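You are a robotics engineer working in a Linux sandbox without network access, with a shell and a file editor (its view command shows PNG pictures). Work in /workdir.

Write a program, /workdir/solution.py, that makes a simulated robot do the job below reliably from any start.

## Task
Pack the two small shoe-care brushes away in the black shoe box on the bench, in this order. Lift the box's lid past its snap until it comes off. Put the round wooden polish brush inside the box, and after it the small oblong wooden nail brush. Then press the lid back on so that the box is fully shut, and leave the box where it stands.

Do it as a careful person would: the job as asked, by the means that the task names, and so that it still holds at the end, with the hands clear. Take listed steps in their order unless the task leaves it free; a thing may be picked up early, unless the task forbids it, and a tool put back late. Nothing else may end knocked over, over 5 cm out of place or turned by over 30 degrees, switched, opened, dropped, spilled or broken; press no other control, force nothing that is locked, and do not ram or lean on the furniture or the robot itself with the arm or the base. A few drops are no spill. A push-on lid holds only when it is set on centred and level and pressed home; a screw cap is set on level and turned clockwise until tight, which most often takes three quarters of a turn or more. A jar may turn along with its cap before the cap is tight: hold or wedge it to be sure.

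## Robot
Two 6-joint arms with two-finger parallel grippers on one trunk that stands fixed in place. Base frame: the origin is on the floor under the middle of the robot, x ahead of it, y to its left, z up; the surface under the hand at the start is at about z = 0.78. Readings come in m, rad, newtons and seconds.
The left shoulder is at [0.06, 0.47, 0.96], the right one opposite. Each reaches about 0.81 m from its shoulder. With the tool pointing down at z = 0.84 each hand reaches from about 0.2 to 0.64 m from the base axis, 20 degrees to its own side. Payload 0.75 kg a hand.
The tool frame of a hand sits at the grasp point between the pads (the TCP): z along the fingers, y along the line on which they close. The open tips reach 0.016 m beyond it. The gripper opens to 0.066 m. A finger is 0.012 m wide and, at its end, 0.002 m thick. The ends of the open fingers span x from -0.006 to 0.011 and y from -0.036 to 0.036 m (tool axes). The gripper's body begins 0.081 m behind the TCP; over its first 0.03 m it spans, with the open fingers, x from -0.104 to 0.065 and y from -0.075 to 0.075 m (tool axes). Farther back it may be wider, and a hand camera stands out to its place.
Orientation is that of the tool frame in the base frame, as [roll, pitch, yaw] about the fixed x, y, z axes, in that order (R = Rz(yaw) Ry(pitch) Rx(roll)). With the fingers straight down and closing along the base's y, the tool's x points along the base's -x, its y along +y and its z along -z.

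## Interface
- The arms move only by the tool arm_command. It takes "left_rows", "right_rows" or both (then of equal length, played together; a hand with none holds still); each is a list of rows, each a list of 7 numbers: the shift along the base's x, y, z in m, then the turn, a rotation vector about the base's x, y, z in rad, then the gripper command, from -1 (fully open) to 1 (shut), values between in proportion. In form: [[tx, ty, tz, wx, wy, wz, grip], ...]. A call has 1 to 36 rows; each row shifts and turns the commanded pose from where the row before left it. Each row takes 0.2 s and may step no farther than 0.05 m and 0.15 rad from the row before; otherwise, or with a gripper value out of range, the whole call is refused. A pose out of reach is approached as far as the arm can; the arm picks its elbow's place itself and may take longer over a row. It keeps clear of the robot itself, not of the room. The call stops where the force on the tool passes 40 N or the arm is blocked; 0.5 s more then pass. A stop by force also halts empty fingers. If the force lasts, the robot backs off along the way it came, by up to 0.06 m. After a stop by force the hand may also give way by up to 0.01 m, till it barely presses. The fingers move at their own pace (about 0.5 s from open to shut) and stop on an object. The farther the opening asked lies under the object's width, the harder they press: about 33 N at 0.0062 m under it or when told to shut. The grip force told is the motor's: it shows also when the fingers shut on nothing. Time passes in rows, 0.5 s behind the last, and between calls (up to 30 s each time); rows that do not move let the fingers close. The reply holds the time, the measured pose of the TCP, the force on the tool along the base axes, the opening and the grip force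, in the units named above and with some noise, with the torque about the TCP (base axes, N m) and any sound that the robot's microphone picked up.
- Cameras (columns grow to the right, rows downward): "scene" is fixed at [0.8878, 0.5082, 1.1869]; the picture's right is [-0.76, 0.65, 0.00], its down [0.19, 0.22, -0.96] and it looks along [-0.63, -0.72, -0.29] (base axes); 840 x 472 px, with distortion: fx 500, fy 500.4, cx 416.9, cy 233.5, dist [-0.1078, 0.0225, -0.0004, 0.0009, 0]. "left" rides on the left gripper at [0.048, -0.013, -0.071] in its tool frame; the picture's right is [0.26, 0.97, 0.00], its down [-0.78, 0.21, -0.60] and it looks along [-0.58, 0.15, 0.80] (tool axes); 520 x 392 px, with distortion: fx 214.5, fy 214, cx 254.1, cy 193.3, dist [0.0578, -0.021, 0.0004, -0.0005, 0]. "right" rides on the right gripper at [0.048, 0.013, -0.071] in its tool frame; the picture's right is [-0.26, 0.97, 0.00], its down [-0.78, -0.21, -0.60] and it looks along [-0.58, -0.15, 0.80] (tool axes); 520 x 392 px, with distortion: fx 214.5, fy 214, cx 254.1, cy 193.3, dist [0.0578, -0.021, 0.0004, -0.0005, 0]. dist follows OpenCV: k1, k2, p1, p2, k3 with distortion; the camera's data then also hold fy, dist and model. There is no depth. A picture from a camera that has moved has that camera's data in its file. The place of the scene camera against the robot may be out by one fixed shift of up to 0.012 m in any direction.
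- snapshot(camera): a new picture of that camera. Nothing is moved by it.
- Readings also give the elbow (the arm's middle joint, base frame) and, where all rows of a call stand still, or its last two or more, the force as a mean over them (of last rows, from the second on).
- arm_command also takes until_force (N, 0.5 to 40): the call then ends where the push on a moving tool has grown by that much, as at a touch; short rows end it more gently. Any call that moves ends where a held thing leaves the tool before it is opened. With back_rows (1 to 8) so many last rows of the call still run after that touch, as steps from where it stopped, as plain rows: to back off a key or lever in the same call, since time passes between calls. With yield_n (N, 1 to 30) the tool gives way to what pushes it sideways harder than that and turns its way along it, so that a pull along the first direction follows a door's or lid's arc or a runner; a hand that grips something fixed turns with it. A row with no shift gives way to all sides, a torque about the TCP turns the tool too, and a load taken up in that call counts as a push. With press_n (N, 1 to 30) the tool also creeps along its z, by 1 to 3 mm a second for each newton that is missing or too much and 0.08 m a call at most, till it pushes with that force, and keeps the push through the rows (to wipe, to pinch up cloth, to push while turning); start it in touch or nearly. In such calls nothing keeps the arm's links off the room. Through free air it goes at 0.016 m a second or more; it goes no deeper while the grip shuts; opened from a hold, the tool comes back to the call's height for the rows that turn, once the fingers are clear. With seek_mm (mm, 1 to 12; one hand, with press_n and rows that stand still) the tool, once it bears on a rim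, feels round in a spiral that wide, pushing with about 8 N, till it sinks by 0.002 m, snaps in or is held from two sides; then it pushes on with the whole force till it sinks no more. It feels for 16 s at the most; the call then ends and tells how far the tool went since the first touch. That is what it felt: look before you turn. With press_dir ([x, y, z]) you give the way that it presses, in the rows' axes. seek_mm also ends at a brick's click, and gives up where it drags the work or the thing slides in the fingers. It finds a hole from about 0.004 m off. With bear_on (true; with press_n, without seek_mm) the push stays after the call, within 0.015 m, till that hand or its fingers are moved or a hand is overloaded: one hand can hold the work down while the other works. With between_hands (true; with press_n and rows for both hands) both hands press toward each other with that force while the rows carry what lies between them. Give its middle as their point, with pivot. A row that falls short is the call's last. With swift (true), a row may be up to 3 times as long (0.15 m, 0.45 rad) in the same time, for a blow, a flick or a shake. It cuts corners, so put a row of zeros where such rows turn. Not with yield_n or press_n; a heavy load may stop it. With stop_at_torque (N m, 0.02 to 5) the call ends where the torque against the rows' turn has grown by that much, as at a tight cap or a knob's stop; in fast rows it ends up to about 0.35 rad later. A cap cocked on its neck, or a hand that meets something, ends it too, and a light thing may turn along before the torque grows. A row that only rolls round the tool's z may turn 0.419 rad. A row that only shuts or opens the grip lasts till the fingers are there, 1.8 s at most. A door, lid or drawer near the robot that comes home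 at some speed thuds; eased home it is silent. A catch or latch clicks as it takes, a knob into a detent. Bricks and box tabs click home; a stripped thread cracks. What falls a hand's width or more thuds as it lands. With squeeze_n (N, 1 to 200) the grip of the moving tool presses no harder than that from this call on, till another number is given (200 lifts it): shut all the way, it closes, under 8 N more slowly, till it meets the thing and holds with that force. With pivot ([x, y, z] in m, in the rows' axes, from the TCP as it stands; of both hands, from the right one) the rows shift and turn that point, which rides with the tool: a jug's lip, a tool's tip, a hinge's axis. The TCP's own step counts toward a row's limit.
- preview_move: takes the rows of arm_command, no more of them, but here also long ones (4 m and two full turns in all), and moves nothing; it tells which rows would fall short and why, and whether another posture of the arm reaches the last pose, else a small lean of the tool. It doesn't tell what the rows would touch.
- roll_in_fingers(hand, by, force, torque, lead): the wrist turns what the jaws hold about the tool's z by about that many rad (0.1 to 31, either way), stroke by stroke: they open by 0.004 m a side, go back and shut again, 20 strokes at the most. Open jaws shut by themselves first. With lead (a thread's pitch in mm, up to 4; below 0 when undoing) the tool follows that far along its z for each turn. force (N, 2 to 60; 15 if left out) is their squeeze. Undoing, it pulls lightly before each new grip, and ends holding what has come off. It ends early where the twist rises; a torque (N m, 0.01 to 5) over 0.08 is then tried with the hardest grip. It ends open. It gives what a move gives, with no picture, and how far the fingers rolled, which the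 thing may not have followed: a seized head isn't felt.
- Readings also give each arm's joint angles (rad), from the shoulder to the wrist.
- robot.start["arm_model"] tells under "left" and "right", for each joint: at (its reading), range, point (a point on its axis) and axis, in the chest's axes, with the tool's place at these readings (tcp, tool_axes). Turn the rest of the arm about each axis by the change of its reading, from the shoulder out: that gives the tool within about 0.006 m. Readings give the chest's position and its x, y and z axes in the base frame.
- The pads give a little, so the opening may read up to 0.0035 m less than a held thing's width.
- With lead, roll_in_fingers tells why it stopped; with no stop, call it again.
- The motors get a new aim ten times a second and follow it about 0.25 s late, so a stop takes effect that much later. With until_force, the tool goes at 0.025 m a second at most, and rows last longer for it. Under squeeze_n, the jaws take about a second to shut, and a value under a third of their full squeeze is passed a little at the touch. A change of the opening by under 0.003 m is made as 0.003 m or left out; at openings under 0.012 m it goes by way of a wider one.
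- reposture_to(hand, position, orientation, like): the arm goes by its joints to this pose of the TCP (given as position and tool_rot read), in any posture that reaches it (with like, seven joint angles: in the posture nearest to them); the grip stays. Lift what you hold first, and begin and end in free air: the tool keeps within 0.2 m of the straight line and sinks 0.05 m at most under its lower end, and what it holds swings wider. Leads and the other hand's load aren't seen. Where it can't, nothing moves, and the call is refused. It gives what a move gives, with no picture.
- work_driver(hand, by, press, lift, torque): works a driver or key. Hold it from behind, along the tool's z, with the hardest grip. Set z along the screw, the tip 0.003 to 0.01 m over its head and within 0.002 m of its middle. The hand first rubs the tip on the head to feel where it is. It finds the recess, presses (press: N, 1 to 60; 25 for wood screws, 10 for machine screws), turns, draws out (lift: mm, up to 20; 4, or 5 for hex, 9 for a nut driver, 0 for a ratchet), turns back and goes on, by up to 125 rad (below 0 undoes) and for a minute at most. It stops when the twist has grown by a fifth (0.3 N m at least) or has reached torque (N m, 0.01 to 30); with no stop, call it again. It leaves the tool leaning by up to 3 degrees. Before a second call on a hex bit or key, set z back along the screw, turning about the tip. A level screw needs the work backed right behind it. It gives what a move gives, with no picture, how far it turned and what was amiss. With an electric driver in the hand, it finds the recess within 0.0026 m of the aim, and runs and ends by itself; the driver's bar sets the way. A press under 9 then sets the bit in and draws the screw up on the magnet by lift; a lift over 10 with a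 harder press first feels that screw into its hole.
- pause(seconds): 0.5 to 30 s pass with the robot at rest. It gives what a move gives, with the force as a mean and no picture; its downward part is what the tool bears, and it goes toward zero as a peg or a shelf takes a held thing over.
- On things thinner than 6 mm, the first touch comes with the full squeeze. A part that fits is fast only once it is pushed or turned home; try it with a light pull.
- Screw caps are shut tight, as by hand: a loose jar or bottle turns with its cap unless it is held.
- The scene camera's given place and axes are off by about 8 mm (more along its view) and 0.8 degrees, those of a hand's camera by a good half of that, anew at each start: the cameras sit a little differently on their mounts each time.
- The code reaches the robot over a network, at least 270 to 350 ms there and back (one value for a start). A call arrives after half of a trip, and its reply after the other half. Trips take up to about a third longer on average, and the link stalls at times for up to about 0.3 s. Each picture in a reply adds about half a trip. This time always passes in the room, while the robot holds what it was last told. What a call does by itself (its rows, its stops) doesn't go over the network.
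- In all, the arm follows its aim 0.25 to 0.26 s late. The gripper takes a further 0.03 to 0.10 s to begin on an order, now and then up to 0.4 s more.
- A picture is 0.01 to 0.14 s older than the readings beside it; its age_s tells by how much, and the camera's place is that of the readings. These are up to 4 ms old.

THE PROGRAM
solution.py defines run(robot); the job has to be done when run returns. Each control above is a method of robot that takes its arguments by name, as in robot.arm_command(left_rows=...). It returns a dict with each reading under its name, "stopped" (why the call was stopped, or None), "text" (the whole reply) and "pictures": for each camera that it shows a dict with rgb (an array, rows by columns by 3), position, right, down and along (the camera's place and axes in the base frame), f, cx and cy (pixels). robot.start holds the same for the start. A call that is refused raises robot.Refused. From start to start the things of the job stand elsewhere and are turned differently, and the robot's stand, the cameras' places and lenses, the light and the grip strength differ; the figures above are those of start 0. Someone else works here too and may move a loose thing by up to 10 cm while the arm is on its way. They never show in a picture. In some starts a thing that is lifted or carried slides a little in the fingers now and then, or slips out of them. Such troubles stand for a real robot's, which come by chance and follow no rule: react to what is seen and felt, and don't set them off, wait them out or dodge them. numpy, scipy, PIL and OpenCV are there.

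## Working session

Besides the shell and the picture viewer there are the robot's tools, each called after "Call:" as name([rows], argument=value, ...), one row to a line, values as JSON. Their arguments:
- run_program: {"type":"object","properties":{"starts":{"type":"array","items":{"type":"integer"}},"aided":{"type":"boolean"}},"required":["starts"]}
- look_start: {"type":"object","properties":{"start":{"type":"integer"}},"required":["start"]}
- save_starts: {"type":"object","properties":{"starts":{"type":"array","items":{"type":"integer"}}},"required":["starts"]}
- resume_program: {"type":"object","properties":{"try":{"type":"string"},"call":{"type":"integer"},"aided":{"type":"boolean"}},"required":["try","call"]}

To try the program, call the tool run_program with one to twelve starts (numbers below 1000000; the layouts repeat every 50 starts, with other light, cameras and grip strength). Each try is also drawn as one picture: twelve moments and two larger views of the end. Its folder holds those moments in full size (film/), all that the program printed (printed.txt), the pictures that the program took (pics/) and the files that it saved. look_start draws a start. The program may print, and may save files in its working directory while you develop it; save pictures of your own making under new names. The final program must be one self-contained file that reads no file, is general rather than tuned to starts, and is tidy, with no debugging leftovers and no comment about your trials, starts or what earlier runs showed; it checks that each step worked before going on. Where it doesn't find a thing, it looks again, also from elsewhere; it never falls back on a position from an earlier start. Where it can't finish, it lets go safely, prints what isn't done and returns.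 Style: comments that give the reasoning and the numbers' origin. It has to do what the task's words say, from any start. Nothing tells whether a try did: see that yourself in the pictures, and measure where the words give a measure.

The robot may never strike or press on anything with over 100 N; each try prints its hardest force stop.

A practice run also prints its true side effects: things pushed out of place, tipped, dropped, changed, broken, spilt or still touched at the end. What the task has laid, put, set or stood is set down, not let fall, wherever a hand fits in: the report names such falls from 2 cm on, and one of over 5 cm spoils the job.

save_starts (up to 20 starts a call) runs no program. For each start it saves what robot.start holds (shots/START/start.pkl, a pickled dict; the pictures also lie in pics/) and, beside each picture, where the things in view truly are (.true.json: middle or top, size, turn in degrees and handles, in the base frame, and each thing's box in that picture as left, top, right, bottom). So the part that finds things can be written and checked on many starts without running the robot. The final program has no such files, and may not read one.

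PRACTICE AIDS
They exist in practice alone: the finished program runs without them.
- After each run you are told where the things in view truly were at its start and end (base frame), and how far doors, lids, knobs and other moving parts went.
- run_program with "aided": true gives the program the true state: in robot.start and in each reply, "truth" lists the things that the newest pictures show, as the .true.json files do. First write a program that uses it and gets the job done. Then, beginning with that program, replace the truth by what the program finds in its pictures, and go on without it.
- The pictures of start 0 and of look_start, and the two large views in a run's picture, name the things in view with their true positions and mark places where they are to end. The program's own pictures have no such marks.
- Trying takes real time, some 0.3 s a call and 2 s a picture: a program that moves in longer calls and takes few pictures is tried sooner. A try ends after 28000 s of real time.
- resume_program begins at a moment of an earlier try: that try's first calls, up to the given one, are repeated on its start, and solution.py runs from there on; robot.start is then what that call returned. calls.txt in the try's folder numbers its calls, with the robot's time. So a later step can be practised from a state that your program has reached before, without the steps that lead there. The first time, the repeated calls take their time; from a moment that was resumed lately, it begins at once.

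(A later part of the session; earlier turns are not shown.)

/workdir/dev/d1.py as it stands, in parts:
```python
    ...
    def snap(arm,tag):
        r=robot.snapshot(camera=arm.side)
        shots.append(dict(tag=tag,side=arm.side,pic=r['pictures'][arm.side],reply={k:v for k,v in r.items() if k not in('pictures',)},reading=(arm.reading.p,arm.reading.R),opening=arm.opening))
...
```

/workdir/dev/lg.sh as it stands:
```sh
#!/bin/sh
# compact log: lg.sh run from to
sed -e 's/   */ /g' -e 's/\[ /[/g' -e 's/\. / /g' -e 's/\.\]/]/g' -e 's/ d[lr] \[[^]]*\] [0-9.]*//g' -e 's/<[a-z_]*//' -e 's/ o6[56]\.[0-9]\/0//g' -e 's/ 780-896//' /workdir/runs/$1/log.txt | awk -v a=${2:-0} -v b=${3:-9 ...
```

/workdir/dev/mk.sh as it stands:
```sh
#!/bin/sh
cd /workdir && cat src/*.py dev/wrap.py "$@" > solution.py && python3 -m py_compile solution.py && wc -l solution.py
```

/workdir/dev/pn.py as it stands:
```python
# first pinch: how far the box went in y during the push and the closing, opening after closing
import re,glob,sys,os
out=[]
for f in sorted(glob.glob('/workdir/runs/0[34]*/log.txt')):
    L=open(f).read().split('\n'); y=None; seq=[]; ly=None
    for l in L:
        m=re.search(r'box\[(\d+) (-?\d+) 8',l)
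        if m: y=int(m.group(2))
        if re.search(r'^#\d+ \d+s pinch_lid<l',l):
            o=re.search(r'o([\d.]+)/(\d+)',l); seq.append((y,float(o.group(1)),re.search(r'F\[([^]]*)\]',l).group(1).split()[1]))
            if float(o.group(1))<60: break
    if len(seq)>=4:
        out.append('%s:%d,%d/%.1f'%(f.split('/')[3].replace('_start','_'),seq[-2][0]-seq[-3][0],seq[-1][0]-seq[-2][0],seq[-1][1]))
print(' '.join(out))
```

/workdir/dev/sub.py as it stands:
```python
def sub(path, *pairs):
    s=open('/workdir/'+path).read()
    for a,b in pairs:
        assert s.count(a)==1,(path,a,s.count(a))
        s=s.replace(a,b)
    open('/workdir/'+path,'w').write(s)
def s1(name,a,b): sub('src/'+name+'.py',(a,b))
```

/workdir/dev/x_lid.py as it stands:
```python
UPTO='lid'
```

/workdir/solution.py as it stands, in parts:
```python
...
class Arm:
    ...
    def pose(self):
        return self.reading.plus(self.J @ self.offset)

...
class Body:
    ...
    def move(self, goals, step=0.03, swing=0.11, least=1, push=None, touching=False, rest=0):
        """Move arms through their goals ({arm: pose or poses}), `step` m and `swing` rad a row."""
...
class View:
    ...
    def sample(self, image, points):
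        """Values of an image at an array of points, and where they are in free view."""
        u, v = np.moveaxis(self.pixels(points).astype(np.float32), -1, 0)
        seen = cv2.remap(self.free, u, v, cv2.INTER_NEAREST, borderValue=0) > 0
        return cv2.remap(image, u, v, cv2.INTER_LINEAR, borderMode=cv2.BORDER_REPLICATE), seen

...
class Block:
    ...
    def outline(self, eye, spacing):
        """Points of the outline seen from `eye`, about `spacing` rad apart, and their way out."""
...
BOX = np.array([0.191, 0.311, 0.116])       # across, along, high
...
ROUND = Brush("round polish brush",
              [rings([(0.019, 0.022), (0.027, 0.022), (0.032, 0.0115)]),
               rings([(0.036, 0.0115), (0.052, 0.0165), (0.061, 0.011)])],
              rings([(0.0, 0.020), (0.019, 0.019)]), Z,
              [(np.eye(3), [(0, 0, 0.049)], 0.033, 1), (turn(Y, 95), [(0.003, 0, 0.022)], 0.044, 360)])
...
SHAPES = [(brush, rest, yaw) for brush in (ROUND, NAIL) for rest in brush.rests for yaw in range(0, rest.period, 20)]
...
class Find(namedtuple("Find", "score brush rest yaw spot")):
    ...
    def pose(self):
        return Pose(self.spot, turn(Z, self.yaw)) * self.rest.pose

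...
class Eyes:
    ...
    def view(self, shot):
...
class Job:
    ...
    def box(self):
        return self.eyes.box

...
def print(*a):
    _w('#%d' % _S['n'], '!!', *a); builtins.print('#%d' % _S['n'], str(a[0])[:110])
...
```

```bash
cd /workdir; sh dev/lg.sh 030_start114 20 40 170 | grep -E "pinch|lift|guide" | head -12; cat > /tmp/ed.py <<'EOF'
from sub import s1 as sub
sub('h_job', '''        # Told to go 0.004 m into the wall, the finger is sure to get as deep as it can.
        depth = min(overhang + 0.004, 0.014)
''', '''        # The hand's place is known to 0.005 m. Told to go farther than that into the wall, the
        # finger is sure to get as deep as it can; the soft arm and the light box give way.
        depth = min(overhang + 0.007, 0.014)
''')
EOF
cd dev; PYTHONPATH=. python3 /tmp/ed.py; cd ..; printf "\nUPTO = 'lid'\n" > dev/x_lid.py; sh dev/mk.sh dev/x_lid.py
```

```text
#25 44s pinch_lid R[485 -344 885] F[4 -1 5] | 
#27 46s pinch_lid R[494 -326 884] F[-14 2 6] | 
#28 47s pinch_lid R[496 -328 885] F[-4 1 -6] | 
#29 49s pinch_lid R[497 -318 883] F[14 -3 -10] | lid[516 -145 883 y-91 t0 865-901] box[516 -146 838 y-91 t0]
#32 51s pinch_lid R[498 -317 887] F[10 -2 -1] o34.9/32 | lid[516 -143 886 y-91 t1 864-909] box[516 -142 838 y-90 t0]
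#33 54s lift_lid R[496 -317 942] F[6 0 -10] o34.9/32 | lid[514 -143 953 y-90 t5 920-987] box[516 -141 838 y-90 t0]
#34 56s guide_lid_down R[486 -352 949] F[17 -2 -11] o34.9/32 | lid[499 -180 962 y-89 t11 912-1012]
#37 58s guide_lid_down R[479 -348 932] F[3 -2 4] o34.9/32 | lid[494 -173 947 y-89 t11 898-995]
#38 60s guide_lid_down R[482 -348 909] F[-14 1 6] o34.9/31 | lid[498 -172 923 y-90 t11 874-972]
#39 62s guide_lid_down R[500 -349 910] F[-15 3 5] o34.9/32 | lid[513 -173 925 y-89 t11 875-975] box[518 -141 838 y-90 t0]
#40 65s guide_lid_down R[507 -348 900] F[-14 1 6] o34.9/32 | lid[519 -172 914 y-89 t6 880-948] box[519 -141 838 y-89 t0]
1908 solution.py
```

Call:
run_program(starts=[257,114,206,67,202,217,258,366], aided=true)

```text
start 257: the program ran to its end; ended at 168 s after 90 calls; force stops 0; side effects: none; picture: runs/042_start257/film.png
truly, at the start (base frame, m): shoe box middle [0.46, -0.05, 0.838], turned -90.0 degrees; round polish brush middle [0.565, 0.31, 0.811], turned -26.0 degrees; nail brush middle [0.4, 0.277, 0.797], turned 147.0 degrees; box lid middle [0.46, -0.05, 0.882], turned -90.0 degrees
truly, at the end (base frame, m): shoe box middle [0.464, -0.052, 0.838], turned -90.0 degrees; round polish brush middle [0.565, 0.31, 0.811], turned -26.0 degrees; nail brush middle [0.4, 0.277, 0.797], turned 147.0 degrees; box lid middle [0.464, -0.052, 0.882], turned -90.0 degrees
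#90 Done.

start 114: the program ran to its end; ended at 171 s after 96 calls; force stops 0; side effects: none; picture: runs/042_start114/film.png
truly, at the start (base frame, m): shoe box middle [0.51, -0.15, 0.838], turned -90.0 degrees; round polish brush middle [0.605, 0.058, 0.811], turned 24.0 degrees; nail brush middle [0.572, 0.17, 0.797], turned -169.0 degrees; box lid middle [0.51, -0.15, 0.882], turned -90.0 degrees
truly, at the end (base frame, m): shoe box middle [0.512, -0.142, 0.838], turned -90.0 degrees; round polish brush middle [0.605, 0.058, 0.811], turned 24.0 degrees; nail brush middle [0.572, 0.17, 0.797], turned -169.0 degrees; box lid middle [0.512, -0.142, 0.882], turned -90.0 degrees
truly, parts that move: left bench drawer slides from 0 (shut) to 320 (open) mm: 0 at the start, 0 to 0 on the way, 0 at the end
#96 Done.

start 206: the program ran to its end; ended at 172 s after 95 calls; force stops 0; side effects: none; picture: runs/042_start206/film.png
truly, at the start (base frame, m): shoe box middle [0.51, -0.1, 0.838], turned -90.0 degrees; round polish brush middle [0.575, 0.17, 0.811], turned 170.0 degrees; nail brush middle [0.367, 0.073, 0.797], turned 69.0 degrees; box lid middle [0.51, -0.1, 0.882], turned -90.0 degrees
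truly, at the end (base frame, m): shoe box middle [0.517, -0.089, 0.838], turned -90.0 degrees; round polish brush middle [0.575, 0.17, 0.811], turned 170.0 degrees; nail brush middle [0.367, 0.073, 0.797], turned 69.0 degrees; box lid middle [0.517, -0.089, 0.882], turned -90.0 degrees; right bench drawer middle [0.498, -0.51, 0.672], slid to 0.0 (shut 0.0, open 0.32); left bench drawer middle [0.498, 0.15, 0.672], slid to 0.0 (shut 0.0, open 0.32)
truly, parts that move: right bench drawer slides from 0 (shut) to 320 (open) mm: 0 at the start, 0 to 0 on the way, 0 at the end; left bench drawer slides from 0 (shut) to 320 (open) mm: 0 at the start, 0 to 0 on the way, 0 at the end
#95 Done.

start 67: the program ran to its end; ended at 166 s after 95 calls; force stops 0; side effects: none; picture: runs/042_start67/film.png
truly, at the start (base frame, m): shoe box middle [0.51, -0.1, 0.838], turned -90.0 degrees; round polish brush middle [0.637, 0.165, 0.811], turned 93.0 degrees; nail brush middle [0.501, 0.193, 0.797], turned 92.0 degrees; box lid middle [0.51, -0.1, 0.882], turned -90.0 degrees
truly, at the end (base frame, m): shoe box middle [0.517, -0.095, 0.838], turned -91.0 degrees; round polish brush middle [0.637, 0.165, 0.811], turned 93.0 degrees; nail brush middle [0.501, 0.193, 0.797], turned 92.0 degrees; box lid middle [0.517, -0.095, 0.882], turned -91.0 degrees
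truly, parts that move: left bench drawer slides from 0 (shut) to 320 (open) mm: 0 at the start, 0 to 0 on the way, 0 at the end
#95 Done.

start 202: the program ran to its end; ended at 188 s after 93 calls; force stops 0; side effects: none; picture: runs/042_start202/film.png
truly, at the start (base frame, m): shoe box middle [0.46, -0.1, 0.838], turned -90.0 degrees; round polish brush middle [0.579, 0.183, 0.811], turned -55.0 degrees; nail brush middle [0.299, 0.2, 0.797], turned 173.0 degrees; box lid middle [0.46, -0.1, 0.882], turned -90.0 degrees
truly, at the end (base frame, m): shoe box middle [0.453, -0.091, 0.838], turned -89.0 degrees; round polish brush middle [0.579, 0.183, 0.811], turned -55.0 degrees; nail brush middle [0.299, 0.2, 0.797], turned 173.0 degrees; box lid middle [0.453, -0.091, 0.882], turned -89.0 degrees
#93 Done.

start 217: the program ran to its end; ended at 239 s after 129 calls; force stops 0; side effects: none; picture: runs/042_start217/film.png
truly, at the start (base frame, m): shoe box middle [0.51, -0.1, 0.838], turned -90.0 degrees; round polish brush middle [0.637, 0.165, 0.811], turned 93.0 degrees; nail brush middle [0.501, 0.193, 0.797], turned 92.0 degrees; crumb of dried mud middle [0.565, -0.77, 0.786], turned -50.0 degrees; box lid middle [0.51, -0.1, 0.882], turned -90.0 degrees; crumb of dried mud middle [0.556, -0.847, 0.787], turned 30.0 degrees; crumb of dried mud middle [0.578, -0.819, 0.785], turned -10.0 degrees
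truly, at the end (base frame, m): shoe box middle [0.508, -0.083, 0.838], turned -86.0 degrees; round polish brush middle [0.637, 0.165, 0.811], turned 93.0 degrees; nail brush middle [0.501, 0.193, 0.797], turned 92.0 degrees; box lid middle [0.508, -0.083, 0.882], turned -86.0 degrees
truly, parts that move: left bench drawer slides from 0 (shut) to 320 (open) mm: 0 at the start, 0 to 0 on the way, 0 at the end
#129 Done.

start 258: the program ran to its end; ended at 177 s after 94 calls; force stops 0; side effects: none; picture: runs/042_start258/film.png
truly, at the start (base frame, m): shoe box middle [0.46, -0.1, 0.838], turned -90.0 degrees; round polish brush middle [0.575, 0.146, 0.811], turned 146.0 degrees; nail brush middle [0.344, 0.159, 0.797], turned -160.0 degrees; box lid middle [0.46, -0.1, 0.882], turned -90.0 degrees
truly, at the end (base frame, m): shoe box middle [0.461, -0.082, 0.838], turned -90.0 degrees; round polish brush middle [0.575, 0.146, 0.811], turned 146.0 degrees; nail brush middle [0.344, 0.159, 0.797], turned -160.0 degrees; box lid middle [0.461, -0.082, 0.882], turned -90.0 degrees
#94 Done.

start 366: the program ran to its end; ended at 164 s after 92 calls; force stops 0; side effects: none; picture: runs/042_start366/film.png
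truly, at the start (base frame, m): shoe box middle [0.46, -0.1, 0.838], turned -90.0 degrees; round polish brush middle [0.484, 0.155, 0.811], turned -153.0 degrees; nail brush middle [0.369, 0.194, 0.797], turned -52.0 degrees; box lid middle [0.46, -0.1, 0.882], turned -90.0 degrees
truly, at the end (base frame, m): shoe box middle [0.464, -0.096, 0.838], turned -89.0 degrees; round polish brush middle [0.484, 0.155, 0.811], turned -153.0 degrees; nail brush middle [0.369, 0.194, 0.797], turned -52.0 degrees; box lid middle [0.464, -0.096, 0.882], turned -89.0 degrees
#92 Done.
```

```bash
cd /workdir; python3 dev/pn.py | tr ' ' '\n' | grep 042 | tr '\n' ' '; echo; sh dev/lg.sh 042_start217 8 95 170 | grep -v miss | awk -f dev/last.awk | cut -c1-165 | head -75
```

```text
042_114:1,2/34.6 042_202:2,2/34.8 042_206:1,3/34.7 042_217:4,3/34.8 042_257:0,0/34.8 042_258:2,2/34.9 042_366:0,1/34.7 042_67:0,2/34.8 
#9 sight [121] [0.76] s2.0 box [515 -100] y-1.8 | 
#10 19s pry L[524 70 864] F[-19 15 4] o0.0/25 R[497 -272 859] F[-12 -3 6] o30.0/0 | 
#11 20s pry L[525 70 864] F[-4 6 -1] o0.0/26 R[497 -272 856] F[-14 -3 6] o30.0/0 | lid[510 -101 882 y-90 t0 864-900] box[510 -101 838 y-90 t0]
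#12 21s pry L[524 70 863] F[21 -8 -4] o0.0/25 R[498 -272 857] F[11 -4 -4] o30.0/0 | 
#13 22s pry L[523 70 862] F[22 -9 -6] o0.0/26 R[497 -271 858] F[16 -4 -10] o30.0/0 | lid[510 -100 882 y-90 t0 864-900] box[510 -100 838 y-90 t0]
#14 25s pry L[522 70 861] F[1 19 0] o0.0/26 R[501 -267 856] F[-15 -22 5] o30.0/0 | lid[510 -98 882 y-90 t0 864-900] box[510 -98 838 y-90 t0]
#15 26s pry R[497 -267 863] F[14 -21 -10] o30.0/0 | 
#16 29s pry R[499 -266 867] F[-16 -20 4] o30.0/0 | lid[511 -97 884 y-90 t1 864-904] box[511 -98 840 y-90 t1 780-900]
#17 31s pry R[503 -266 870] F[-19 -20 4] o30.0/0 | lid[519 -97 889 y-90 t3 864-914] box[517 -98 845 y-90 t3 780-910]
#18 >> ['heard: pop']
#18 33s pry R[508 -266 871] F[-19 -22 6] o30.0/0 | lid[525 -95 893 y-90 t5 865-920] box[521 -98 847 y-90 t5 780-914]
#19 35s pry R[505 -269 856] F[18 -17 -10] o30.0/0 | lid[519 -100 884 y-90 t0 865-902] box[519 -100 838 y-90 t0 780-897]
#20 37s draw_back L[517 79 862] F[22 -13 -5] o0.0/26 R[507 -281 857] F[-10 1 4] o30.0/0 | lid[518 -101 883 y-90 t0 865-901] box[518 -102 838 y-90 t0]
#21 38s draw_back L[517 120 865] F[18 -10 -8] o0.0/26 R[517 -321 858] F[-18 3 5] o30.0/0 | 
#22 43s travel L[377 23 1072] F[-1 3 -1] R[506 -339 907] F[-14 2 6] | 
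#24 sight [51 66] [0.74 0.8 ] s2.4 box [522 -105] y-0.1 lid/seat [0 0 1] [0 -0.1 -0.1] | 
#25 46s pinch_lid R[521 -292 885] F[-14 0 7] | 
#27 sight [118] [0.79] s1.6 box [522 -106] y0.1 | 
#28 49s pinch_lid R[521 -280 885] F[-15 0 6] | 
#29 50s pinch_lid R[521 -280 885] F[-12 0 6] | 
#30 51s pinch_lid R[523 -281 884] F[11 0 -4] | 
#31 53s pinch_lid R[523 -268 883] F[9 -2 -9] | lid[518 -98 883 y-90 t0 865-901] box[518 -98 838 y-90 t0]
#33 sight [123] [0.83] s1.4 box [522 -104] y0.2 | 
#34 56s pinch_lid R[525 -268 886] F[-3 0 0] o34.8/33 | lid[517 -96 885 y-89 t1 864-905] box[517 -95 838 y-89 t0 780-897]
#35 58s lift_lid R[524 -268 941] F[17 1 -11] o34.8/33 | lid[516 -96 950 y-89 t4 919-980] box[516 -93 903 y-89 t4 835-971]
#36 60s guide_lid_down R[515 -304 947] F[15 2 -11] o34.8/33 | lid[501 -133 959 y-87 t10 911-1007] box[507 -128 913 y-87 t9 829-996]
#38 sight [0 52] [0 0.42] s3.9 box [541 -103] y0.9 lid/seat [-34 -31 76] [5.4 -8.1 0.3] | 
#39 63s guide_lid_down R[509 -304 934] F[3 0 3] o34.8/34 | lid[496 -134 947 y-87 t11 898-996] box[503 -129 901 y-87 t10 816-985]
#40 65s guide_lid_down R[508 -304 910] F[-15 0 5] o34.8/33 | lid[496 -134 923 y-87 t11 874-972] box[502 -129 877 y-87 t10 792-962]
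#41 67s guide_lid_down R[527 -303 909] F[-16 1 5] o34.8/33 | lid[514 -133 922 y-87 t11 874-971] box[520 -128 876 y-87 t10 792-960]
#42 69s guide_lid_down R[535 -303 900] F[-16 1 6] o34.8/33 | lid[519 -133 912 y-86 t5 879-945] box[518 -128 866 y-86 t5 794-937]
#43 71s guide_lid_down R[530 -304 893] F[2 1 3] o34.8/34 | lid[516 -134 908 y-87 t7 871-946] box[516 -128 862 y-87 t6 788-936]
#44 72s lift_lid R[526 -304 884] F[5 -2 6] o34.8/32 | lid[514 -134 901 y-88 t7 863-939] box[513 -128 855 y-87 t6 780-929]
#45 75s let_lid_go R[526 -304 884] F[1 0 -2] | lid[513 -121 883 y-88 t0 865-901] box[513 -121 838 y-87 t0]
#46 77s let_lid_go R[525 -328 876] F[-16 2 6] | 
#47 79s lift_lid R[526 -329 876] F[-13 2 7] | 
#48 80s draw_back R[525 -343 877] F[-16 4 6] | 
#49 82s draw_back R[525 -388 877] F[-15 5 6] | 
#50 85s travel L[385 25 1074] F[-14 17 -11] R[524 -375 907] F[-10 1 5] | 
#52 sight [59 71] [0.78 0.84] s2.8 box [516 -127] y1.7 lid/seat [0 0 0] [-0.1 -0 -0 ] | 
#53 88s pinch_lid R[520 -315 882] F[-4 0 5] | 
#55 sight [140] [0.83] s1.2 box [515 -128] y1.7 | 
#56 91s pinch_lid R[521 -302 883] F[17 -2 -10] | 
#57 93s pinch_lid R[520 -289 885] F[11 -2 -9] | 
#59 sight [129] [0.78] s0.6 box [515 -127] y1.9 | 
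#60 96s pinch_lid R[521 -289 886] F[6 -1 -2] o34.8/33 | lid[513 -119 885 y-88 t1 865-904] box[513 -119 838 y-87 t0]
#61 98s lift_lid R[520 -290 946] F[18 1 -8] o34.8/33 | lid[513 -120 955 y-88 t4 925-985] box[512 -118 838 y-87 t0]
#62 101s guide_lid_down R[511 -328 951] F[17 -1 -10] o34.8/33 | lid[499 -159 965 y-86 t10 917-1012]
#64 sight [103 89] [0.8 0.71] s2.4 box [514 -128] y1.9 lid/seat [-14 -40 83] [6.3 -7.3 0.4] | 
#65 103s guide_lid_down R[506 -325 934] F[3 -2 5] o34.8/34 | lid[493 -152 949 y-86 t11 902-996]
#66 104s guide_lid_down R[505 -325 933] F[-6 0 4] o34.8/33 | lid[493 -151 948 y-86 t11 900-995]
#67 107s guide_lid_down R[506 -324 908] F[-13 1 5] o34.8/32 | lid[493 -151 924 y-86 t11 875-973]
#68 109s guide_lid_down R[525 -323 907] F[-16 1 5] o34.8/33 | lid[513 -150 923 y-86 t11 874-971] box[516 -117 838 y-86 t0]
#69 111s guide_lid_down R[532 -323 900] F[-16 1 5] o34.8/33 | lid[517 -149 914 y-85 t5 881-946]
#70 113s guide_lid_down R[528 -324 891] F[4 -1 3] o34.8/33 | lid[516 -150 908 y-86 t6 873-944] box[516 -118 838 y-86 t0]
#71 114s lift_lid R[522 -323 880] F[6 0 3] o34.8/33 | lid[512 -150 899 y-87 t6 863-935] box[512 -118 838 y-87 t0]
#72 116s let_lid_go R[522 -323 880] F[1 0 0] | lid[512 -150 896 y-87 t7 859-932]
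#73 119s let_lid_go R[522 -347 876] F[-16 4 6] | 
#74 120s lift_lid R[522 -347 876] F[-13 3 5] | 
#75 122s draw_back R[522 -362 877] F[-14 4 6] | 
#76 123s draw_back R[524 -406 879] F[-16 5 6] | 
#77 126s travel L[372 4 1067] F[3 -5 6] R[525 -398 907] F[-9 2 5] | 
#79 sight [63 75] [0.7 0.82] s1.5 box [517 -127] y3.1 lid/seat [-1 -32 13] [6.7 0 -0.1] | 
#80 130s pinch_lid R[528 -345 875] F[-16 1 7] | 
#82 sight [139] [0.75] s0.9 box [516 -127] y3.1 | 
#83 132s pinch_lid R[527 -331 875] F[18 -3 -11] | 
#84 133s pinch_lid R[526 -331 877] F[-4 0 -7] | 
#85 136s pinch_lid R[527 -316 880] F[18 -2 -11] | 
#87 sight [153] [0.83] s0.5 box [516 -127] y3.1 | 
#88 138s pinch_lid R[526 -315 881] F[8 -1 -4] o35.2/33 | lid[512 -150 896 y-87 t6 860-932]
#89 142s slide_lid_aside R[530 -415 885] F[-17 6 6] o34.8/33 | lid[517 -250 899 y-87 t6 864-933] box[511 -119 838 y-87 t0]
#90 144s let_lid_go R[530 -415 885] F[-2 -1 0] | lid[517 -252 891 y-87 t9 849-932]
#91 148s let_lid_go R[529 -440 857] F[-16 7 6] | lid[517 -256 885 y-87 t11 837-932]
#92 149s slide_lid_aside R[529 -440 857] F[-14 6 6] | 
#93 151s draw_back R[528 -456 860] F[-17 8 6] | 
```

```bash
cd /workdir; cat > /tmp/ed.py <<'EOF'
from sub import s1 as sub
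sub('h_job', '''        # The hand's place is known to 0.005 m. Told to go farther than that into the wall, the
        # finger is sure to get as deep as it can; the soft arm and the light box give way.
        depth = min(overhang + 0.007, 0.014)
''', '''        # The soft arm is told to go 0.004 m into the wall, so that the finger just gets there.
        # Pressed harder, it would wedge the box against the far skirt and lift it along.
        depth = min(overhang + 0.004, 0.014)
''')
EOF
cd dev; PYTHONPATH=. python3 /tmp/ed.py; cd ..; cat src/c_view.py; cat src/*.py | awk 'length>120' | wc -l;  cat src/*.py | awk 'length>120 {print length": "$0}' | cut -c1-100
```

```text
# ---------------------------------------------------------------- pictures

def camera_frame(picture):
    axes = np.array([picture["right"], picture["down"], picture["along"]]).T
    return Pose(picture["position"], exp(log(axes)))


def colour_gains(picture):
    """Factors for red, green and blue that take out a camera's cast and give it a usual brightness.

    Seen from above the bench, the less red half of a picture is colourless: fingers, box, floor, wall.
    """
    rgb = cv2.blur(picture["rgb"].astype(np.float32), (5, 5)).reshape(-1, 3)
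    redness = rgb[:, 0] / (rgb[:, 2] + 1)
    grey = rgb[redness < np.median(redness)].mean(0)
    return grey.mean() / grey * 90 / rgb.mean()


class View:
    """A picture, taken by a camera (x right, y down, z along) that is mounted on a frame."""

    def __init__(self, picture, pose, mount=Pose()):
        self.pose, self.mount = pose, mount
        self.K = np.array([[picture["f"], 0, picture["cx"]],
                           [0, picture.get("fy", picture["f"]), picture["cy"]], [0, 0, 1]], float)
        self.dist = np.array(picture.get("dist", np.zeros(5)), float)
        self.rgb = cv2.GaussianBlur(picture["rgb"].astype(np.float32), (0, 0), 0.8) * picture.get("gains", 1)
        self.full_red = picture.get("full_red", 255) * picture.get("gains", [1])[0]
        self.free = np.ones(self.rgb.shape[:2], np.uint8)      # 0 where the fingers are
        # Bench and card are brown, 30 levels or more redder than blue even in shadow, and the
        # room's walls are bright; the box and the fingers are colourless and dark.
        red, green, blue = np.moveaxis(self.rgb, -1, 0)
        self.brown = np.clip((red - blue - 8) / (0.15 * red + 35), 0, 1)
        self.light = (self.brown + np.clip((self.rgb.max(-1) - 30) / 160, 0, 1)) / 2
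        self.hue = (green - blue) / np.maximum(red - blue, 1)      # 0 is red, 1 yellow

    @property
    def camera(self):
        return self.pose * self.mount

    def pixels(self, points):
        x, y, z = np.moveaxis(self.camera.inverse().at(points), -1, 0)
        x, y = x / np.maximum(z, 1e-3), y / np.maximum(z, 1e-3)
        k1, k2, p1, p2, k3 = self.dist
        r2 = np.minimum(x * x + y * y, 2.6)     # past the picture's corners the polynomial folds back
        k = 1 + r2 * (k1 + r2 * (k2 + r2 * k3))
        dx, dy = np.clip(x, -2, 2), np.clip(y, -2, 2)
        bent = np.stack([x * k + 2 * p1 * dx * dy + p2 * (r2 + 2 * dx * dx),
                         y * k + p1 * (r2 + 2 * dy * dy) + 2 * p2 * dx * dy], -1)
        return np.clip(bent * np.diag(self.K)[:2] + self.K[:2, 2], -3000, 3000)

    def on_level(self, pixels, z):
        """The points at height z that these pixels show."""
        flat = cv2.undistortPoints(np.array(pixels, float).reshape(-1, 1, 2), self.K, self.dist)[:, 0]
        rays = np.c_[flat, np.ones(len(flat))] @ self.camera.R.T
        return self.camera.p + rays * (z - self.camera.p[2]) / np.minimum(rays[:, 2:], -0.05)

    def sample(self, image, points):
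        """Values of an image at an array of points, and where they are in free view."""
        u, v = np.moveaxis(self.pixels(points).astype(np.float32), -1, 0)
        seen = cv2.remap(self.free, u, v, cv2.INTER_NEAREST, borderValue=0) > 0
        return cv2.remap(image, u, v, cv2.INTER_LINEAR, borderMode=cv2.BORDER_REPLICATE), seen

    def mask(self, corners, margin):
        """The pixels that a block with these corners takes up, with a margin of pixels round it."""
        points = np.concatenate([np.linspace(*corners[[a, b]], 12) for a, b, *_ in EDGES])
        ahead = (points - self.camera.p) @ self.camera.R[:, 2] > 0.004
        mask = np.zeros_like(self.free)
        if ahead.any():
            hull = cv2.convexHull(self.pixels(points[ahead]).astype(np.int32))
            cv2.fillConvexPoly(mask, hull, 1)
            cv2.polylines(mask, [hull], True, 1, 2 * margin)
        return mask

    def cover(self, corners, margin):
        self.free &= 1 - self.mask(corners, margin)


# Corner 4i+2j+k of a block lies on side i, j, k of its three axes; face 2a+s is side s of axis a.
SIDES = np.array([[i >> 2 & 1, i >> 1 & 1, i & 1] for i in range(8)])
FACES = [np.flatnonzero(SIDES[:, face // 2] == face % 2) for face in range(6)]
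EDGES = [(*np.intersect1d(FACES[f], FACES[g]), f, g) for f in range(6) for g in range(f // 2 * 2 + 2, 6)]
BOTTOM, TOP = 4, 5
NOTHING, BLACK, CARD = range(3)


class Block:
    """A black convex body with six flat faces. All edges but the bottom ones are rounded by `radius`.

    A hollow one is open at the top, where it shows its inside of plain card.
    """

    def __init__(self, corners, radius=0.0, hollow=False):
        self.corners, self.radius, self.hollow = np.array(corners), radius, hollow
        self.middle = self.corners.mean(0)
        a, b, c, d = self.corners[FACES].transpose(1, 0, 2)
        normals = units(np.cross(d - a, c - b))
        self.normals = normals * np.sign(dots(normals, a - self.middle))[:, None]
        self.levels = dots(self.normals, a)

    def met(self, points, eye):
        """What the lines of sight meet of the block on their way to these points."""
        rate = (points - eye) @ self.normals.T
        at = (self.levels - eye @ self.normals.T) / np.where(np.abs(rate) < 1e-9, 1e-9, rate)
        entries = np.where(rate < 0, at, 0)
        hit = entries.max(-1) < np.where(rate >= 0, at, 1).min(-1).clip(None, 1)
        return np.where(hit, np.where(self.hollow & (entries.argmax(-1) == TOP), CARD, BLACK), NOTHING)

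    def outline(self, eye, spacing):
        """Points of the outline seen from `eye`, about `spacing` rad apart, and their way out."""
        facing = self.normals @ eye > self.levels
        points, outs = [np.zeros((0, 3))], [np.zeros((0, 3))]
        for a, b, f, g in EDGES:
            # Over the near rim the way out of the black leads into the opening.
            near_rim = self.hollow and g == TOP and facing[f] and facing[g]
            if facing[f] != facing[g] or near_rim:
                a, b = self.corners[[a, b]]
                line = np.linspace(a, b, 100)
                angle = np.cumsum(np.linalg.norm(np.diff(units(line - eye), axis=0), axis=1))
                line = line[np.searchsorted(angle, np.arange(spacing / 2, angle[-1] - spacing / 4, spacing))]
                out = units(np.cross(b - a, line - eye))
                out *= np.sign(out @ (self.normals[g] + self.normals[f] * (-1 if near_rim else 1)))[:, None]
                rounding = self.radius * (BOTTOM not in (f, g))
                points.append(line + rounding * (out - self.normals[f] - self.normals[g]))
                outs.append(out)
        return np.concatenate(points), np.concatenate(outs)


def cuboid(size, middle=(0, 0, 0)):
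    return (SIDES - 0.5) * size + middle


class Thing:
    """Blocks that are fixed in one frame, each given as the arguments of `Block`.

    A glossy thing mirrors the bench, and may look as brown as the bench does in shadow.
    """

    def __init__(self, pose, *parts, glossy=False):
        self.pose, self.parts, self.glossy = pose, parts, glossy

    def blocks(self):
        return [Block(self.pose.at(corners), *rest) for corners, *rest in self.parts]


def outlines(view, things):
    """The outline points that show: their things, the points, their ways out, and if matt black is inside."""
    eye, focal = view.camera.p, view.K[0, 0]
    blocks = [(k, block) for k, thing in enumerate(things) for block in thing.blocks()]
    found = []
    for k, block in blocks:
        points, outs = block.outline(eye, 6 / focal)
        inside, outside = (eye + 50 * (units(points - eye) + outs * pixels / focal) for pixels in (-6, 2.5))
        shows = np.ones(len(points), bool)
        for _, other in blocks:
            if other is not block:
                shows &= (other.met(points, eye) == NOTHING) & (other.met(outside, eye) != BLACK)
        matt = (block.met(inside, eye) == BLACK) & (not things[k].glossy)
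        found.append((np.full(shows.sum(), k), points[shows], outs[shows], matt[shows]))
    return map(np.concatenate, zip(*found))


def edge_strengths(view, points, steps, matt, reach):
    """Search across an outline, `reach` steps of a pixel to either side, for dark-to-light edges.

    Returns the edge's strength at each offset, whether the point itself is in free view, and
    whether brown shows there where the thing has to be black.
    """
    if not len(points):
        return np.zeros((0, 2 * reach + 1)), *np.zeros((2, 0), bool)
    offsets = np.arange(-reach - 6, reach + 4)[:, None]
    values, seen = view.sample(np.dstack([view.light, view.hue, view.brown]), points[:, None] + offsets * steps[:, None])
    means = np.moveaxis(values[:, :-2] + values[:, 1:-1] + values[:, 2:], -1, 0) / 3
    (light_in, hue_in, brown_in), (light_out, hue_out, brown_out) = means[..., 3:-4], means[..., 7:]
    # The black faces stay under 0.15 in brown; the bench has 0.3 or more even in their shadow.
    colourless = np.clip((0.4 - means[2, :, :-7]) / 0.25, 0, 1)
    black = (light_out - light_in) * np.clip(2 - 3 * light_in, 0, 1)
    # Where the open box shows its inside, yellow card meets the redder bench: 0.2 less in hue.
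    card = np.minimum(1.5 * (hue_in - hue_out), 0.4) * (np.minimum(brown_in, brown_out) > 0.4)
    seen = seen[:, 1:-8] & seen[:, 9:]
    strength = np.where(matt[:, None], black * colourless, np.maximum(black, card)) * seen
    return strength.clip(0), seen[:, reach], seen[:, reach] & matt & (colourless[:, reach] == 0)


def best_shift(rates, strengths, state, reach, random):
    """The change of state that puts most of the outline on edges.

    Far from the answer the nearest edge is often the wrong one, so many states are tried at
    once, narrowing in on the best. Only changes that move the outline visibly are tried.
    """
    _, sizes, ways = np.linalg.svd(rates / np.sqrt(len(rates)), full_matrices=False)
    ways = ways[:max(1, np.sum(sizes > 0.5))]
    mean = np.zeros(len(ways))
    root = np.diag(np.minimum(1.3, 0.45 * reach / sizes[:len(ways)]))
    for width in reach * np.array([0.16, 0.12, 0.09, 0.07, 0.05]):
        soft = cv2.dilate(strengths.clip(0, 0.3).astype(np.float32), np.ones((1, int(width) | 1)))
        soft = np.pad(gaussian_filter1d(soft, width / 2, axis=1), ((0, 0), (1, 1)))
        tries = mean + random.standard_normal((2000, len(ways))) @ root
        at = np.rint(tries @ ways @ rates.T).astype(int).clip(-reach - 1, reach + 1) + reach + 1
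        total = tries @ ways + state
        best = tries[np.argsort(0.1 * dots(total, total) - soft[np.arange(len(rates)), at].sum(1))[:80]]
        mean = best.mean(0)
        root = 1.2 * np.linalg.cholesky(np.atleast_2d(np.cov(best.T)) + 1e-6 * np.eye(len(ways))).T
    return mean @ ways


Fit = namedtuple("Fit", "state covariance hits shares")


def fit_outlines(views, things, movers):
    """Shift and turn views and things until the outlines lie on the pictures' edges.

    `movers` gives for each view or thing that may move a matrix that makes its shift and turn
    out of a common state, whose parts are expected to be 0 +- 1. The result holds for each
    thing the number of outline points on an edge, less two for each that the picture belies,
    and their share of those in free view.
    """
    starts = {mover: mover.pose for mover in movers}
    size = len(next(iter(movers.values())).T)
    state, information = np.zeros(size), np.eye(size)
    random = np.random.default_rng(0)
    for reach in (50, 20, 6, 3, 3):
        searches = []
        for view in views:
            owners, points, outs, matt = outlines(view, things)
            pixel = np.linalg.norm(points - view.camera.p, axis=1, keepdims=True) / view.K[0, 0]
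            rates = np.zeros((len(points), size))
            for mover, matrix in movers.items():
                sign = np.array([mover is thing for thing in things])[owners, None] - 1.0 * (mover is view)
                rates += np.c_[outs, np.cross(points - mover.pose.p, outs)] @ matrix * sign / pixel
            searches.append((owners, rates, *edge_strengths(view, points, outs * pixel, matt, reach)))
        owners, rates, strengths, seen, wrong = map(np.concatenate, zip(*searches))
        useful = strengths.max(1) > 0.05
        if useful.sum() < 3:
            return Fit(state, np.eye(size), *np.zeros((2, len(things))))
        if reach > 10:
            step = best_shift(rates[useful], strengths[useful], state, reach, random)
        else:
            at = strengths.argmax(1).clip(1, 2 * reach - 1)
            before, peak, after = (strengths[np.arange(len(at)), at + k] for k in (-1, 0, 1))
            offset = at - reach + (before - after) / np.minimum(2 * (before + after - 2 * peak), -1e-3)
            found = (peak > 0.1) & (peak >= before) & (peak >= after)
            step = np.zeros(size)
            for _ in range(5):
                # Neighbouring points share their errors, so each counts as 2 pixels uncertain.
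                weight = found / (1 + ((offset - rates @ step) * 3 / reach) ** 2) / 2 ** 2
                information = (rates.T * weight) @ rates + np.eye(size)
                step = np.linalg.solve(information, (rates.T * weight) @ offset - state)
        state = state + step
        for mover, matrix in movers.items():
            mover.pose = starts[mover].plus(matrix @ state)
    on_edge = found & (np.abs(offset - rates @ step) < 1.5)
    hits, in_view = (np.bincount(owners, counts, len(things)) for counts in (on_edge - 2.0 * wrong, seen | on_edge))
    return Fit(state, np.linalg.inv(information), hits.clip(0), hits.clip(0) / in_view.clip(1))
5
121:     values, seen = view.sample(np.dstack([view.light, view.hue, view.brown]), points[:, None] +
121: ROUGH = [(brush, rest, yaw) for brush, rest, yaw in SHAPES if rest is brush.rests[0] or brush i
127:         (edge, np.abs(edge).sum()), (bristles, bristles.sum() + 0.1 * wood.sum()), (wood, wood.
123:             play = np.diag([0.003, 0.006, 0.003, 0.1, 0.015, 0.06] if loose else [0.001, 0.004,
123:             self.body.move({arm: [pose(end + side * 0.004 * Y), pose(home + side * 0.002 * Y)]}
```

```bash
cd /workdir; cat > /tmp/ed.py <<'EOF'
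from sub import s1 as sub
sub('a_geom', 'import contextlib\n', '''"""Pack the round polish brush and then the nail brush into the black shoe box.

1. Both hands squeeze the box from its ends, and the right one pries the lid past its snap.
2. The right hand lifts the lid clear, lays it astride the box and slides it aside.
3. The left hand finds each brush, and sets it down in the box's open half.
4. The right hand pushes the lid home and presses it till the snap takes.

The hands are read several degrees off, so their cameras keep measuring them against the box's
outline. Each step is checked by eye, ear or the fingers' opening, and done again if it failed.
Lengths are in m. The box's frame has its origin under the box's middle, x across and y to the left.
"""
import contextlib
''')
sub('c_view', '''    values, seen = view.sample(np.dstack([view.light, view.hue, view.brown]), points[:, None] + offsets * steps[:, None])
''', '''    maps = np.dstack([view.light, view.hue, view.brown])
    values, seen = view.sample(maps, points[:, None] + offsets * steps[:, None])
''')
sub('d_things', '''BENCH = 0.78
BOX''', '''# The bench's height, and the things' measured sizes.
BENCH = 0.78
BOX''')
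sub('e_brush', '''ROUGH = [(brush, rest, yaw) for brush, rest, yaw in SHAPES if rest is brush.rests[0] or brush is ROUND and yaw % 60 == 0]
''', '''ROUGH = [(brush, rest, yaw) for brush, rest, yaw in SHAPES
         if rest is brush.rests[0] or (brush is ROUND and yaw % 60 == 0)]
''')
sub('e_brush', '''Rest = namedtuple("Rest", "pose grips width period")
''', '''Rest = namedtuple("Rest", "pose grips width period")
# The profiles are fitted to the brushes' outlines in close pictures.
''')
sub('e_brush', '''    edge, bristles, wood, around = (weights / max(total, 1) for weights, total in (
        (edge, np.abs(edge).sum()), (bristles, bristles.sum() + 0.1 * wood.sum()), (wood, wood.sum()), (around, around.sum())))
''', '''    totals = np.abs(edge).sum(), bristles.sum() + 0.1 * wood.sum(), wood.sum(), around.sum()
    edge, bristles, wood, around = (part / max(total, 1) for part, total in zip((edge, bristles, wood, around), totals))
''')
sub('g_eyes', '''            play = np.diag([0.003, 0.006, 0.003, 0.1, 0.015, 0.06] if loose else [0.001, 0.004, 0.001, 0.015, 0.01, 0.005])
''', '''            play = np.diag([0.003, 0.006, 0.003, 0.1, 0.015, 0.06] if loose
                           else [0.001, 0.004, 0.001, 0.015, 0.01, 0.005])
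''')
sub('h_job', '''            self.body.move({arm: [pose(end + side * 0.004 * Y), pose(home + side * 0.002 * Y)]}, step=0.006, touching=True)
''', '''            self.body.move({arm: [pose(end + side * 0.004 * Y), pose(home + side * 0.002 * Y)]},
                           step=0.006, touching=True)
''')
sub('h_job', '''            # As a rule the work moves the light box by 0.015 m at most; repeated tries may add to that.
''', '''            # The light box gives way a little to each push. Its place is known to about 0.01 m.
''')
sub('h_job', '''            middle = self.box.p if''', '''            # Without a sight of it, the cameras look over the middle of the arms' reach.
            middle = self.box.p if''')
sub('h_job', '''            except (Setback, self.body.robot.Refused, np.linalg.LinAlgError, cv2.error) as setback:
''', '''            # A picture that shows nothing of use can also make a fit break down.
            except (Setback, self.body.robot.Refused, ValueError, IndexError, cv2.error) as setback:
''')
EOF
cd dev; PYTHONPATH=. python3 /tmp/ed.py; cd ..; cat src/*.py > solution.py; python3 -m py_compile solution.py; python3 -c "
import numpy as np; print(issubclass(np.linalg.LinAlgError, ValueError))"; awk 'length>120' solution.py | wc -l; wc -l solution.py; python3 -m pyflakes solution.py 2>&1 | head; grep -n -i -E "truth|open\(|pickle|start [0-9]|trial|debug|earlier run" solution.py; cp solution.py old/final_a.py
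```

```text
True
0
1805 solution.py
python3.13: No module named pyflakes
```

Call:
run_program(starts=[20,21,22,23,24,25,26,27,28,29,30,31])

```text
start 20: the program ran to its end; ended at 276 s after 141 calls; force stops 0; side effects: nail brush was let fall 3 cm into its place; picture: runs/043_start20/film.png
truly, at the start (base frame, m): shoe box middle [0.51, -0.1, 0.838], turned -90.0 degrees; round polish brush middle [0.59, 0.26, 0.811], turned 132.0 degrees; nail brush middle [0.545, 0.104, 0.797], turned 171.0 degrees; box lid middle [0.51, -0.1, 0.882], turned -90.0 degrees
truly, at the end (base frame, m): shoe box middle [0.516, -0.096, 0.838], turned -90.0 degrees; box lid middle [0.516, -0.096, 0.882], turned -90.0 degrees
truly, parts that move: left bench drawer slides from 0 (shut) to 320 (open) mm: 0 at the start, 0 to 0 on the way, 0 at the end
Done.

start 21: the program ran to its end; ended at 283 s after 138 calls; force stops 0; side effects: none; picture: runs/043_start21/film.png
truly, at the start (base frame, m): shoe box middle [0.46, -0.15, 0.838], turned -90.0 degrees; round polish brush middle [0.522, 0.107, 0.811], turned -19.0 degrees; nail brush middle [0.488, 0.206, 0.797], turned -89.0 degrees; box lid middle [0.46, -0.15, 0.882], turned -90.0 degrees
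truly, at the end (base frame, m): shoe box middle [0.46, -0.143, 0.838], turned -90.0 degrees; box lid middle [0.46, -0.143, 0.882], turned -91.0 degrees
Done.

start 22: the program ran to its end; ended at 317 s after 149 calls; force stops 0; side effects: none; picture: runs/043_start22/film.png
truly, at the start (base frame, m): shoe box middle [0.46, -0.05, 0.838], turned -90.0 degrees; round polish brush middle [0.482, 0.343, 0.811], turned 179.0 degrees; nail brush middle [0.477, 0.231, 0.797], turned -58.0 degrees; box lid middle [0.46, -0.05, 0.882], turned -90.0 degrees
truly, at the end (base frame, m): shoe box middle [0.464, -0.049, 0.838], turned -91.0 degrees; box lid middle [0.464, -0.049, 0.882], turned -90.0 degrees
truly, parts that move: left bench drawer slides from 0 (shut) to 320 (open) mm: 0 at the start, 0 to 0 on the way, 0 at the end
Setback: the nail brush is not where it was
Done.

start 23: the program ran to its end; ended at 305 s after 145 calls; force stops 0; side effects: none; picture: runs/043_start23/film.png
truly, at the start (base frame, m): shoe box middle [0.46, -0.05, 0.838], turned -90.0 degrees; round polish brush middle [0.512, 0.163, 0.811], turned 94.0 degrees; nail brush middle [0.366, 0.31, 0.797], turned 146.0 degrees; box lid middle [0.46, -0.05, 0.882], turned -90.0 degrees
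truly, at the end (base frame, m): shoe box middle [0.46, -0.049, 0.838], turned -88.0 degrees; box lid middle [0.46, -0.049, 0.882], turned -89.0 degrees
truly, parts that move: left bench drawer slides from 0 (shut) to 320 (open) mm: 0 at the start, 0 to 0 on the way, 0 at the end; small spray bottle trigger turns from 0 (shut) to 20 (open) degrees: -0 at the start, -0 to -0 on the way, -0 at the end
Done.

start 24: the program ran to its end; ended at 276 s after 138 calls; force stops 0; side effects: nail brush was let fall 3 cm into its place; picture: runs/043_start24/film.png
truly, at the start (base frame, m): shoe box middle [0.46, -0.15, 0.838], turned -90.0 degrees; round polish brush middle [0.564, 0.075, 0.811], turned -7.0 degrees; nail brush middle [0.297, 0.095, 0.797], turned 74.0 degrees; box lid middle [0.46, -0.15, 0.882], turned -90.0 degrees
truly, at the end (base frame, m): shoe box middle [0.462, -0.145, 0.838], turned -91.0 degrees; box lid middle [0.462, -0.145, 0.882], turned -91.0 degrees
Done.

start 25: the program ran to its end; ended at 292 s after 138 calls; force stops 0; side effects: none; picture: runs/043_start25/film.png
truly, at the start (base frame, m): shoe box middle [0.51, -0.1, 0.838], turned -90.0 degrees; round polish brush middle [0.607, 0.2, 0.811], turned -89.0 degrees; nail brush middle [0.348, 0.258, 0.797], turned -109.0 degrees; box lid middle [0.51, -0.1, 0.882], turned -90.0 degrees
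truly, at the end (base frame, m): shoe box middle [0.511, -0.096, 0.838], turned -89.0 degrees; box lid middle [0.511, -0.096, 0.882], turned -89.0 degrees
truly, parts that move: right bench drawer slides from 0 (shut) to 320 (open) mm: 0 at the start, 0 to 0 on the way, 0 at the end; left bench drawer slides from 0 (shut) to 320 (open) mm: 0 at the start, 0 to 0 on the way, 0 at the end
Done.

start 26: the program ran to its end; ended at 299 s after 144 calls; force stops 0; side effects: none; picture: runs/043_start26/film.png
truly, at the start (base frame, m): shoe box middle [0.46, -0.1, 0.838], turned -90.0 degrees; round polish brush middle [0.608, 0.08, 0.811], turned -22.0 degrees; nail brush middle [0.36, 0.191, 0.797], turned -147.0 degrees; box lid middle [0.46, -0.1, 0.882], turned -90.0 degrees
truly, at the end (base frame, m): shoe box middle [0.454, -0.101, 0.838], turned -89.0 degrees; box lid middle [0.454, -0.101, 0.882], turned -89.0 degrees
Done.

start 27: the program ran to its end; ended at 279 s after 133 calls; force stops 0; side effects: nail brush was let fall 3 cm into its place; picture: runs/043_start27/film.png
truly, at the start (base frame, m): shoe box middle [0.46, -0.15, 0.838], turned -90.0 degrees; round polish brush middle [0.622, 0.142, 0.811], turned -94.0 degrees; nail brush middle [0.314, 0.128, 0.797], turned 163.0 degrees; box lid middle [0.46, -0.15, 0.882], turned -90.0 degrees
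truly, at the end (base frame, m): shoe box middle [0.464, -0.147, 0.838], turned -90.0 degrees; box lid middle [0.464, -0.147, 0.882], turned -90.0 degrees
truly, parts that move: left bench drawer slides from 0 (shut) to 320 (open) mm: 0 at the start, 0 to 0 on the way, 0 at the end
Done.

start 28: the program ran to its end; ended at 293 s after 141 calls; force stops 0; side effects: none; picture: runs/043_start28/film.png
truly, at the start (base frame, m): shoe box middle [0.51, -0.05, 0.838], turned -90.0 degrees; round polish brush middle [0.642, 0.203, 0.811], turned 62.0 degrees; nail brush middle [0.35, 0.113, 0.797], turned -145.0 degrees; box lid middle [0.51, -0.05, 0.882], turned -90.0 degrees
truly, at the end (base frame, m): shoe box middle [0.513, -0.047, 0.838], turned -89.0 degrees; box lid middle [0.513, -0.047, 0.882], turned -89.0 degrees; right bench drawer middle [0.497, -0.46, 0.672], slid to 0.0 (shut 0.0, open 0.32); left bench drawer middle [0.498, 0.2, 0.672], slid to 0.0 (shut 0.0, open 0.32)
truly, parts that move: right bench drawer slides from 0 (shut) to 320 (open) mm: 0 at the start, 0 to 0 on the way, 0 at the end; left bench drawer slides from 0 (shut) to 320 (open) mm: 0 at the start, 0 to 0 on the way, 0 at the end
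Done.

start 29: the program ran to its end; ended at 283 s after 137 calls; force stops 0; side effects: none; picture: runs/043_start29/film.png
truly, at the start (base frame, m): shoe box middle [0.46, -0.1, 0.838], turned -90.0 degrees; round polish brush middle [0.578, 0.121, 0.811], turned -39.0 degrees; nail brush middle [0.396, 0.287, 0.797], turned -13.0 degrees; box lid middle [0.46, -0.1, 0.882], turned -90.0 degrees
truly, at the end (base frame, m): shoe box middle [0.461, -0.093, 0.838], turned -90.0 degrees; box lid middle [0.461, -0.093, 0.882], turned -90.0 degrees
Done.

start 30: the program ran to its end; ended at 294 s after 144 calls; force stops 0; side effects: none; picture: runs/043_start30/film.png
truly, at the start (base frame, m): shoe box middle [0.46, -0.1, 0.838], turned -90.0 degrees; round polish brush middle [0.594, 0.141, 0.811], turned 9.0 degrees; nail brush middle [0.382, 0.147, 0.797], turned 7.0 degrees; box lid middle [0.46, -0.1, 0.882], turned -90.0 degrees
truly, at the end (base frame, m): shoe box middle [0.464, -0.094, 0.838], turned -90.0 degrees; box lid middle [0.464, -0.094, 0.882], turned -90.0 degrees
Setback: the round polish brush is not where it was
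Done.

start 31: the program ran to its end; ended at 293 s after 143 calls; force stops 0; side effects: nail brush was let fall 2 cm into its place; picture: runs/043_start31/film.png
truly, at the start (base frame, m): shoe box middle [0.51, -0.1, 0.838], turned -90.0 degrees; round polish brush middle [0.548, 0.275, 0.811], turned -150.0 degrees; nail brush middle [0.368, 0.15, 0.797], turned -71.0 degrees; box lid middle [0.51, -0.1, 0.882], turned -90.0 degrees
truly, at the end (base frame, m): shoe box middle [0.511, -0.095, 0.838], turned -88.0 degrees; box lid middle [0.511, -0.095, 0.882], turned -88.0 degrees
truly, parts that move: right bench drawer slides from 0 (shut) to 320 (open) mm: 0 at the start, 0 to 0 on the way, 0 at the end; left bench drawer slides from 0 (shut) to 320 (open) mm: 0 at the start, 0 to 0 on the way, 0 at the end
Setback: the round polish brush is not where it was
Done.
```

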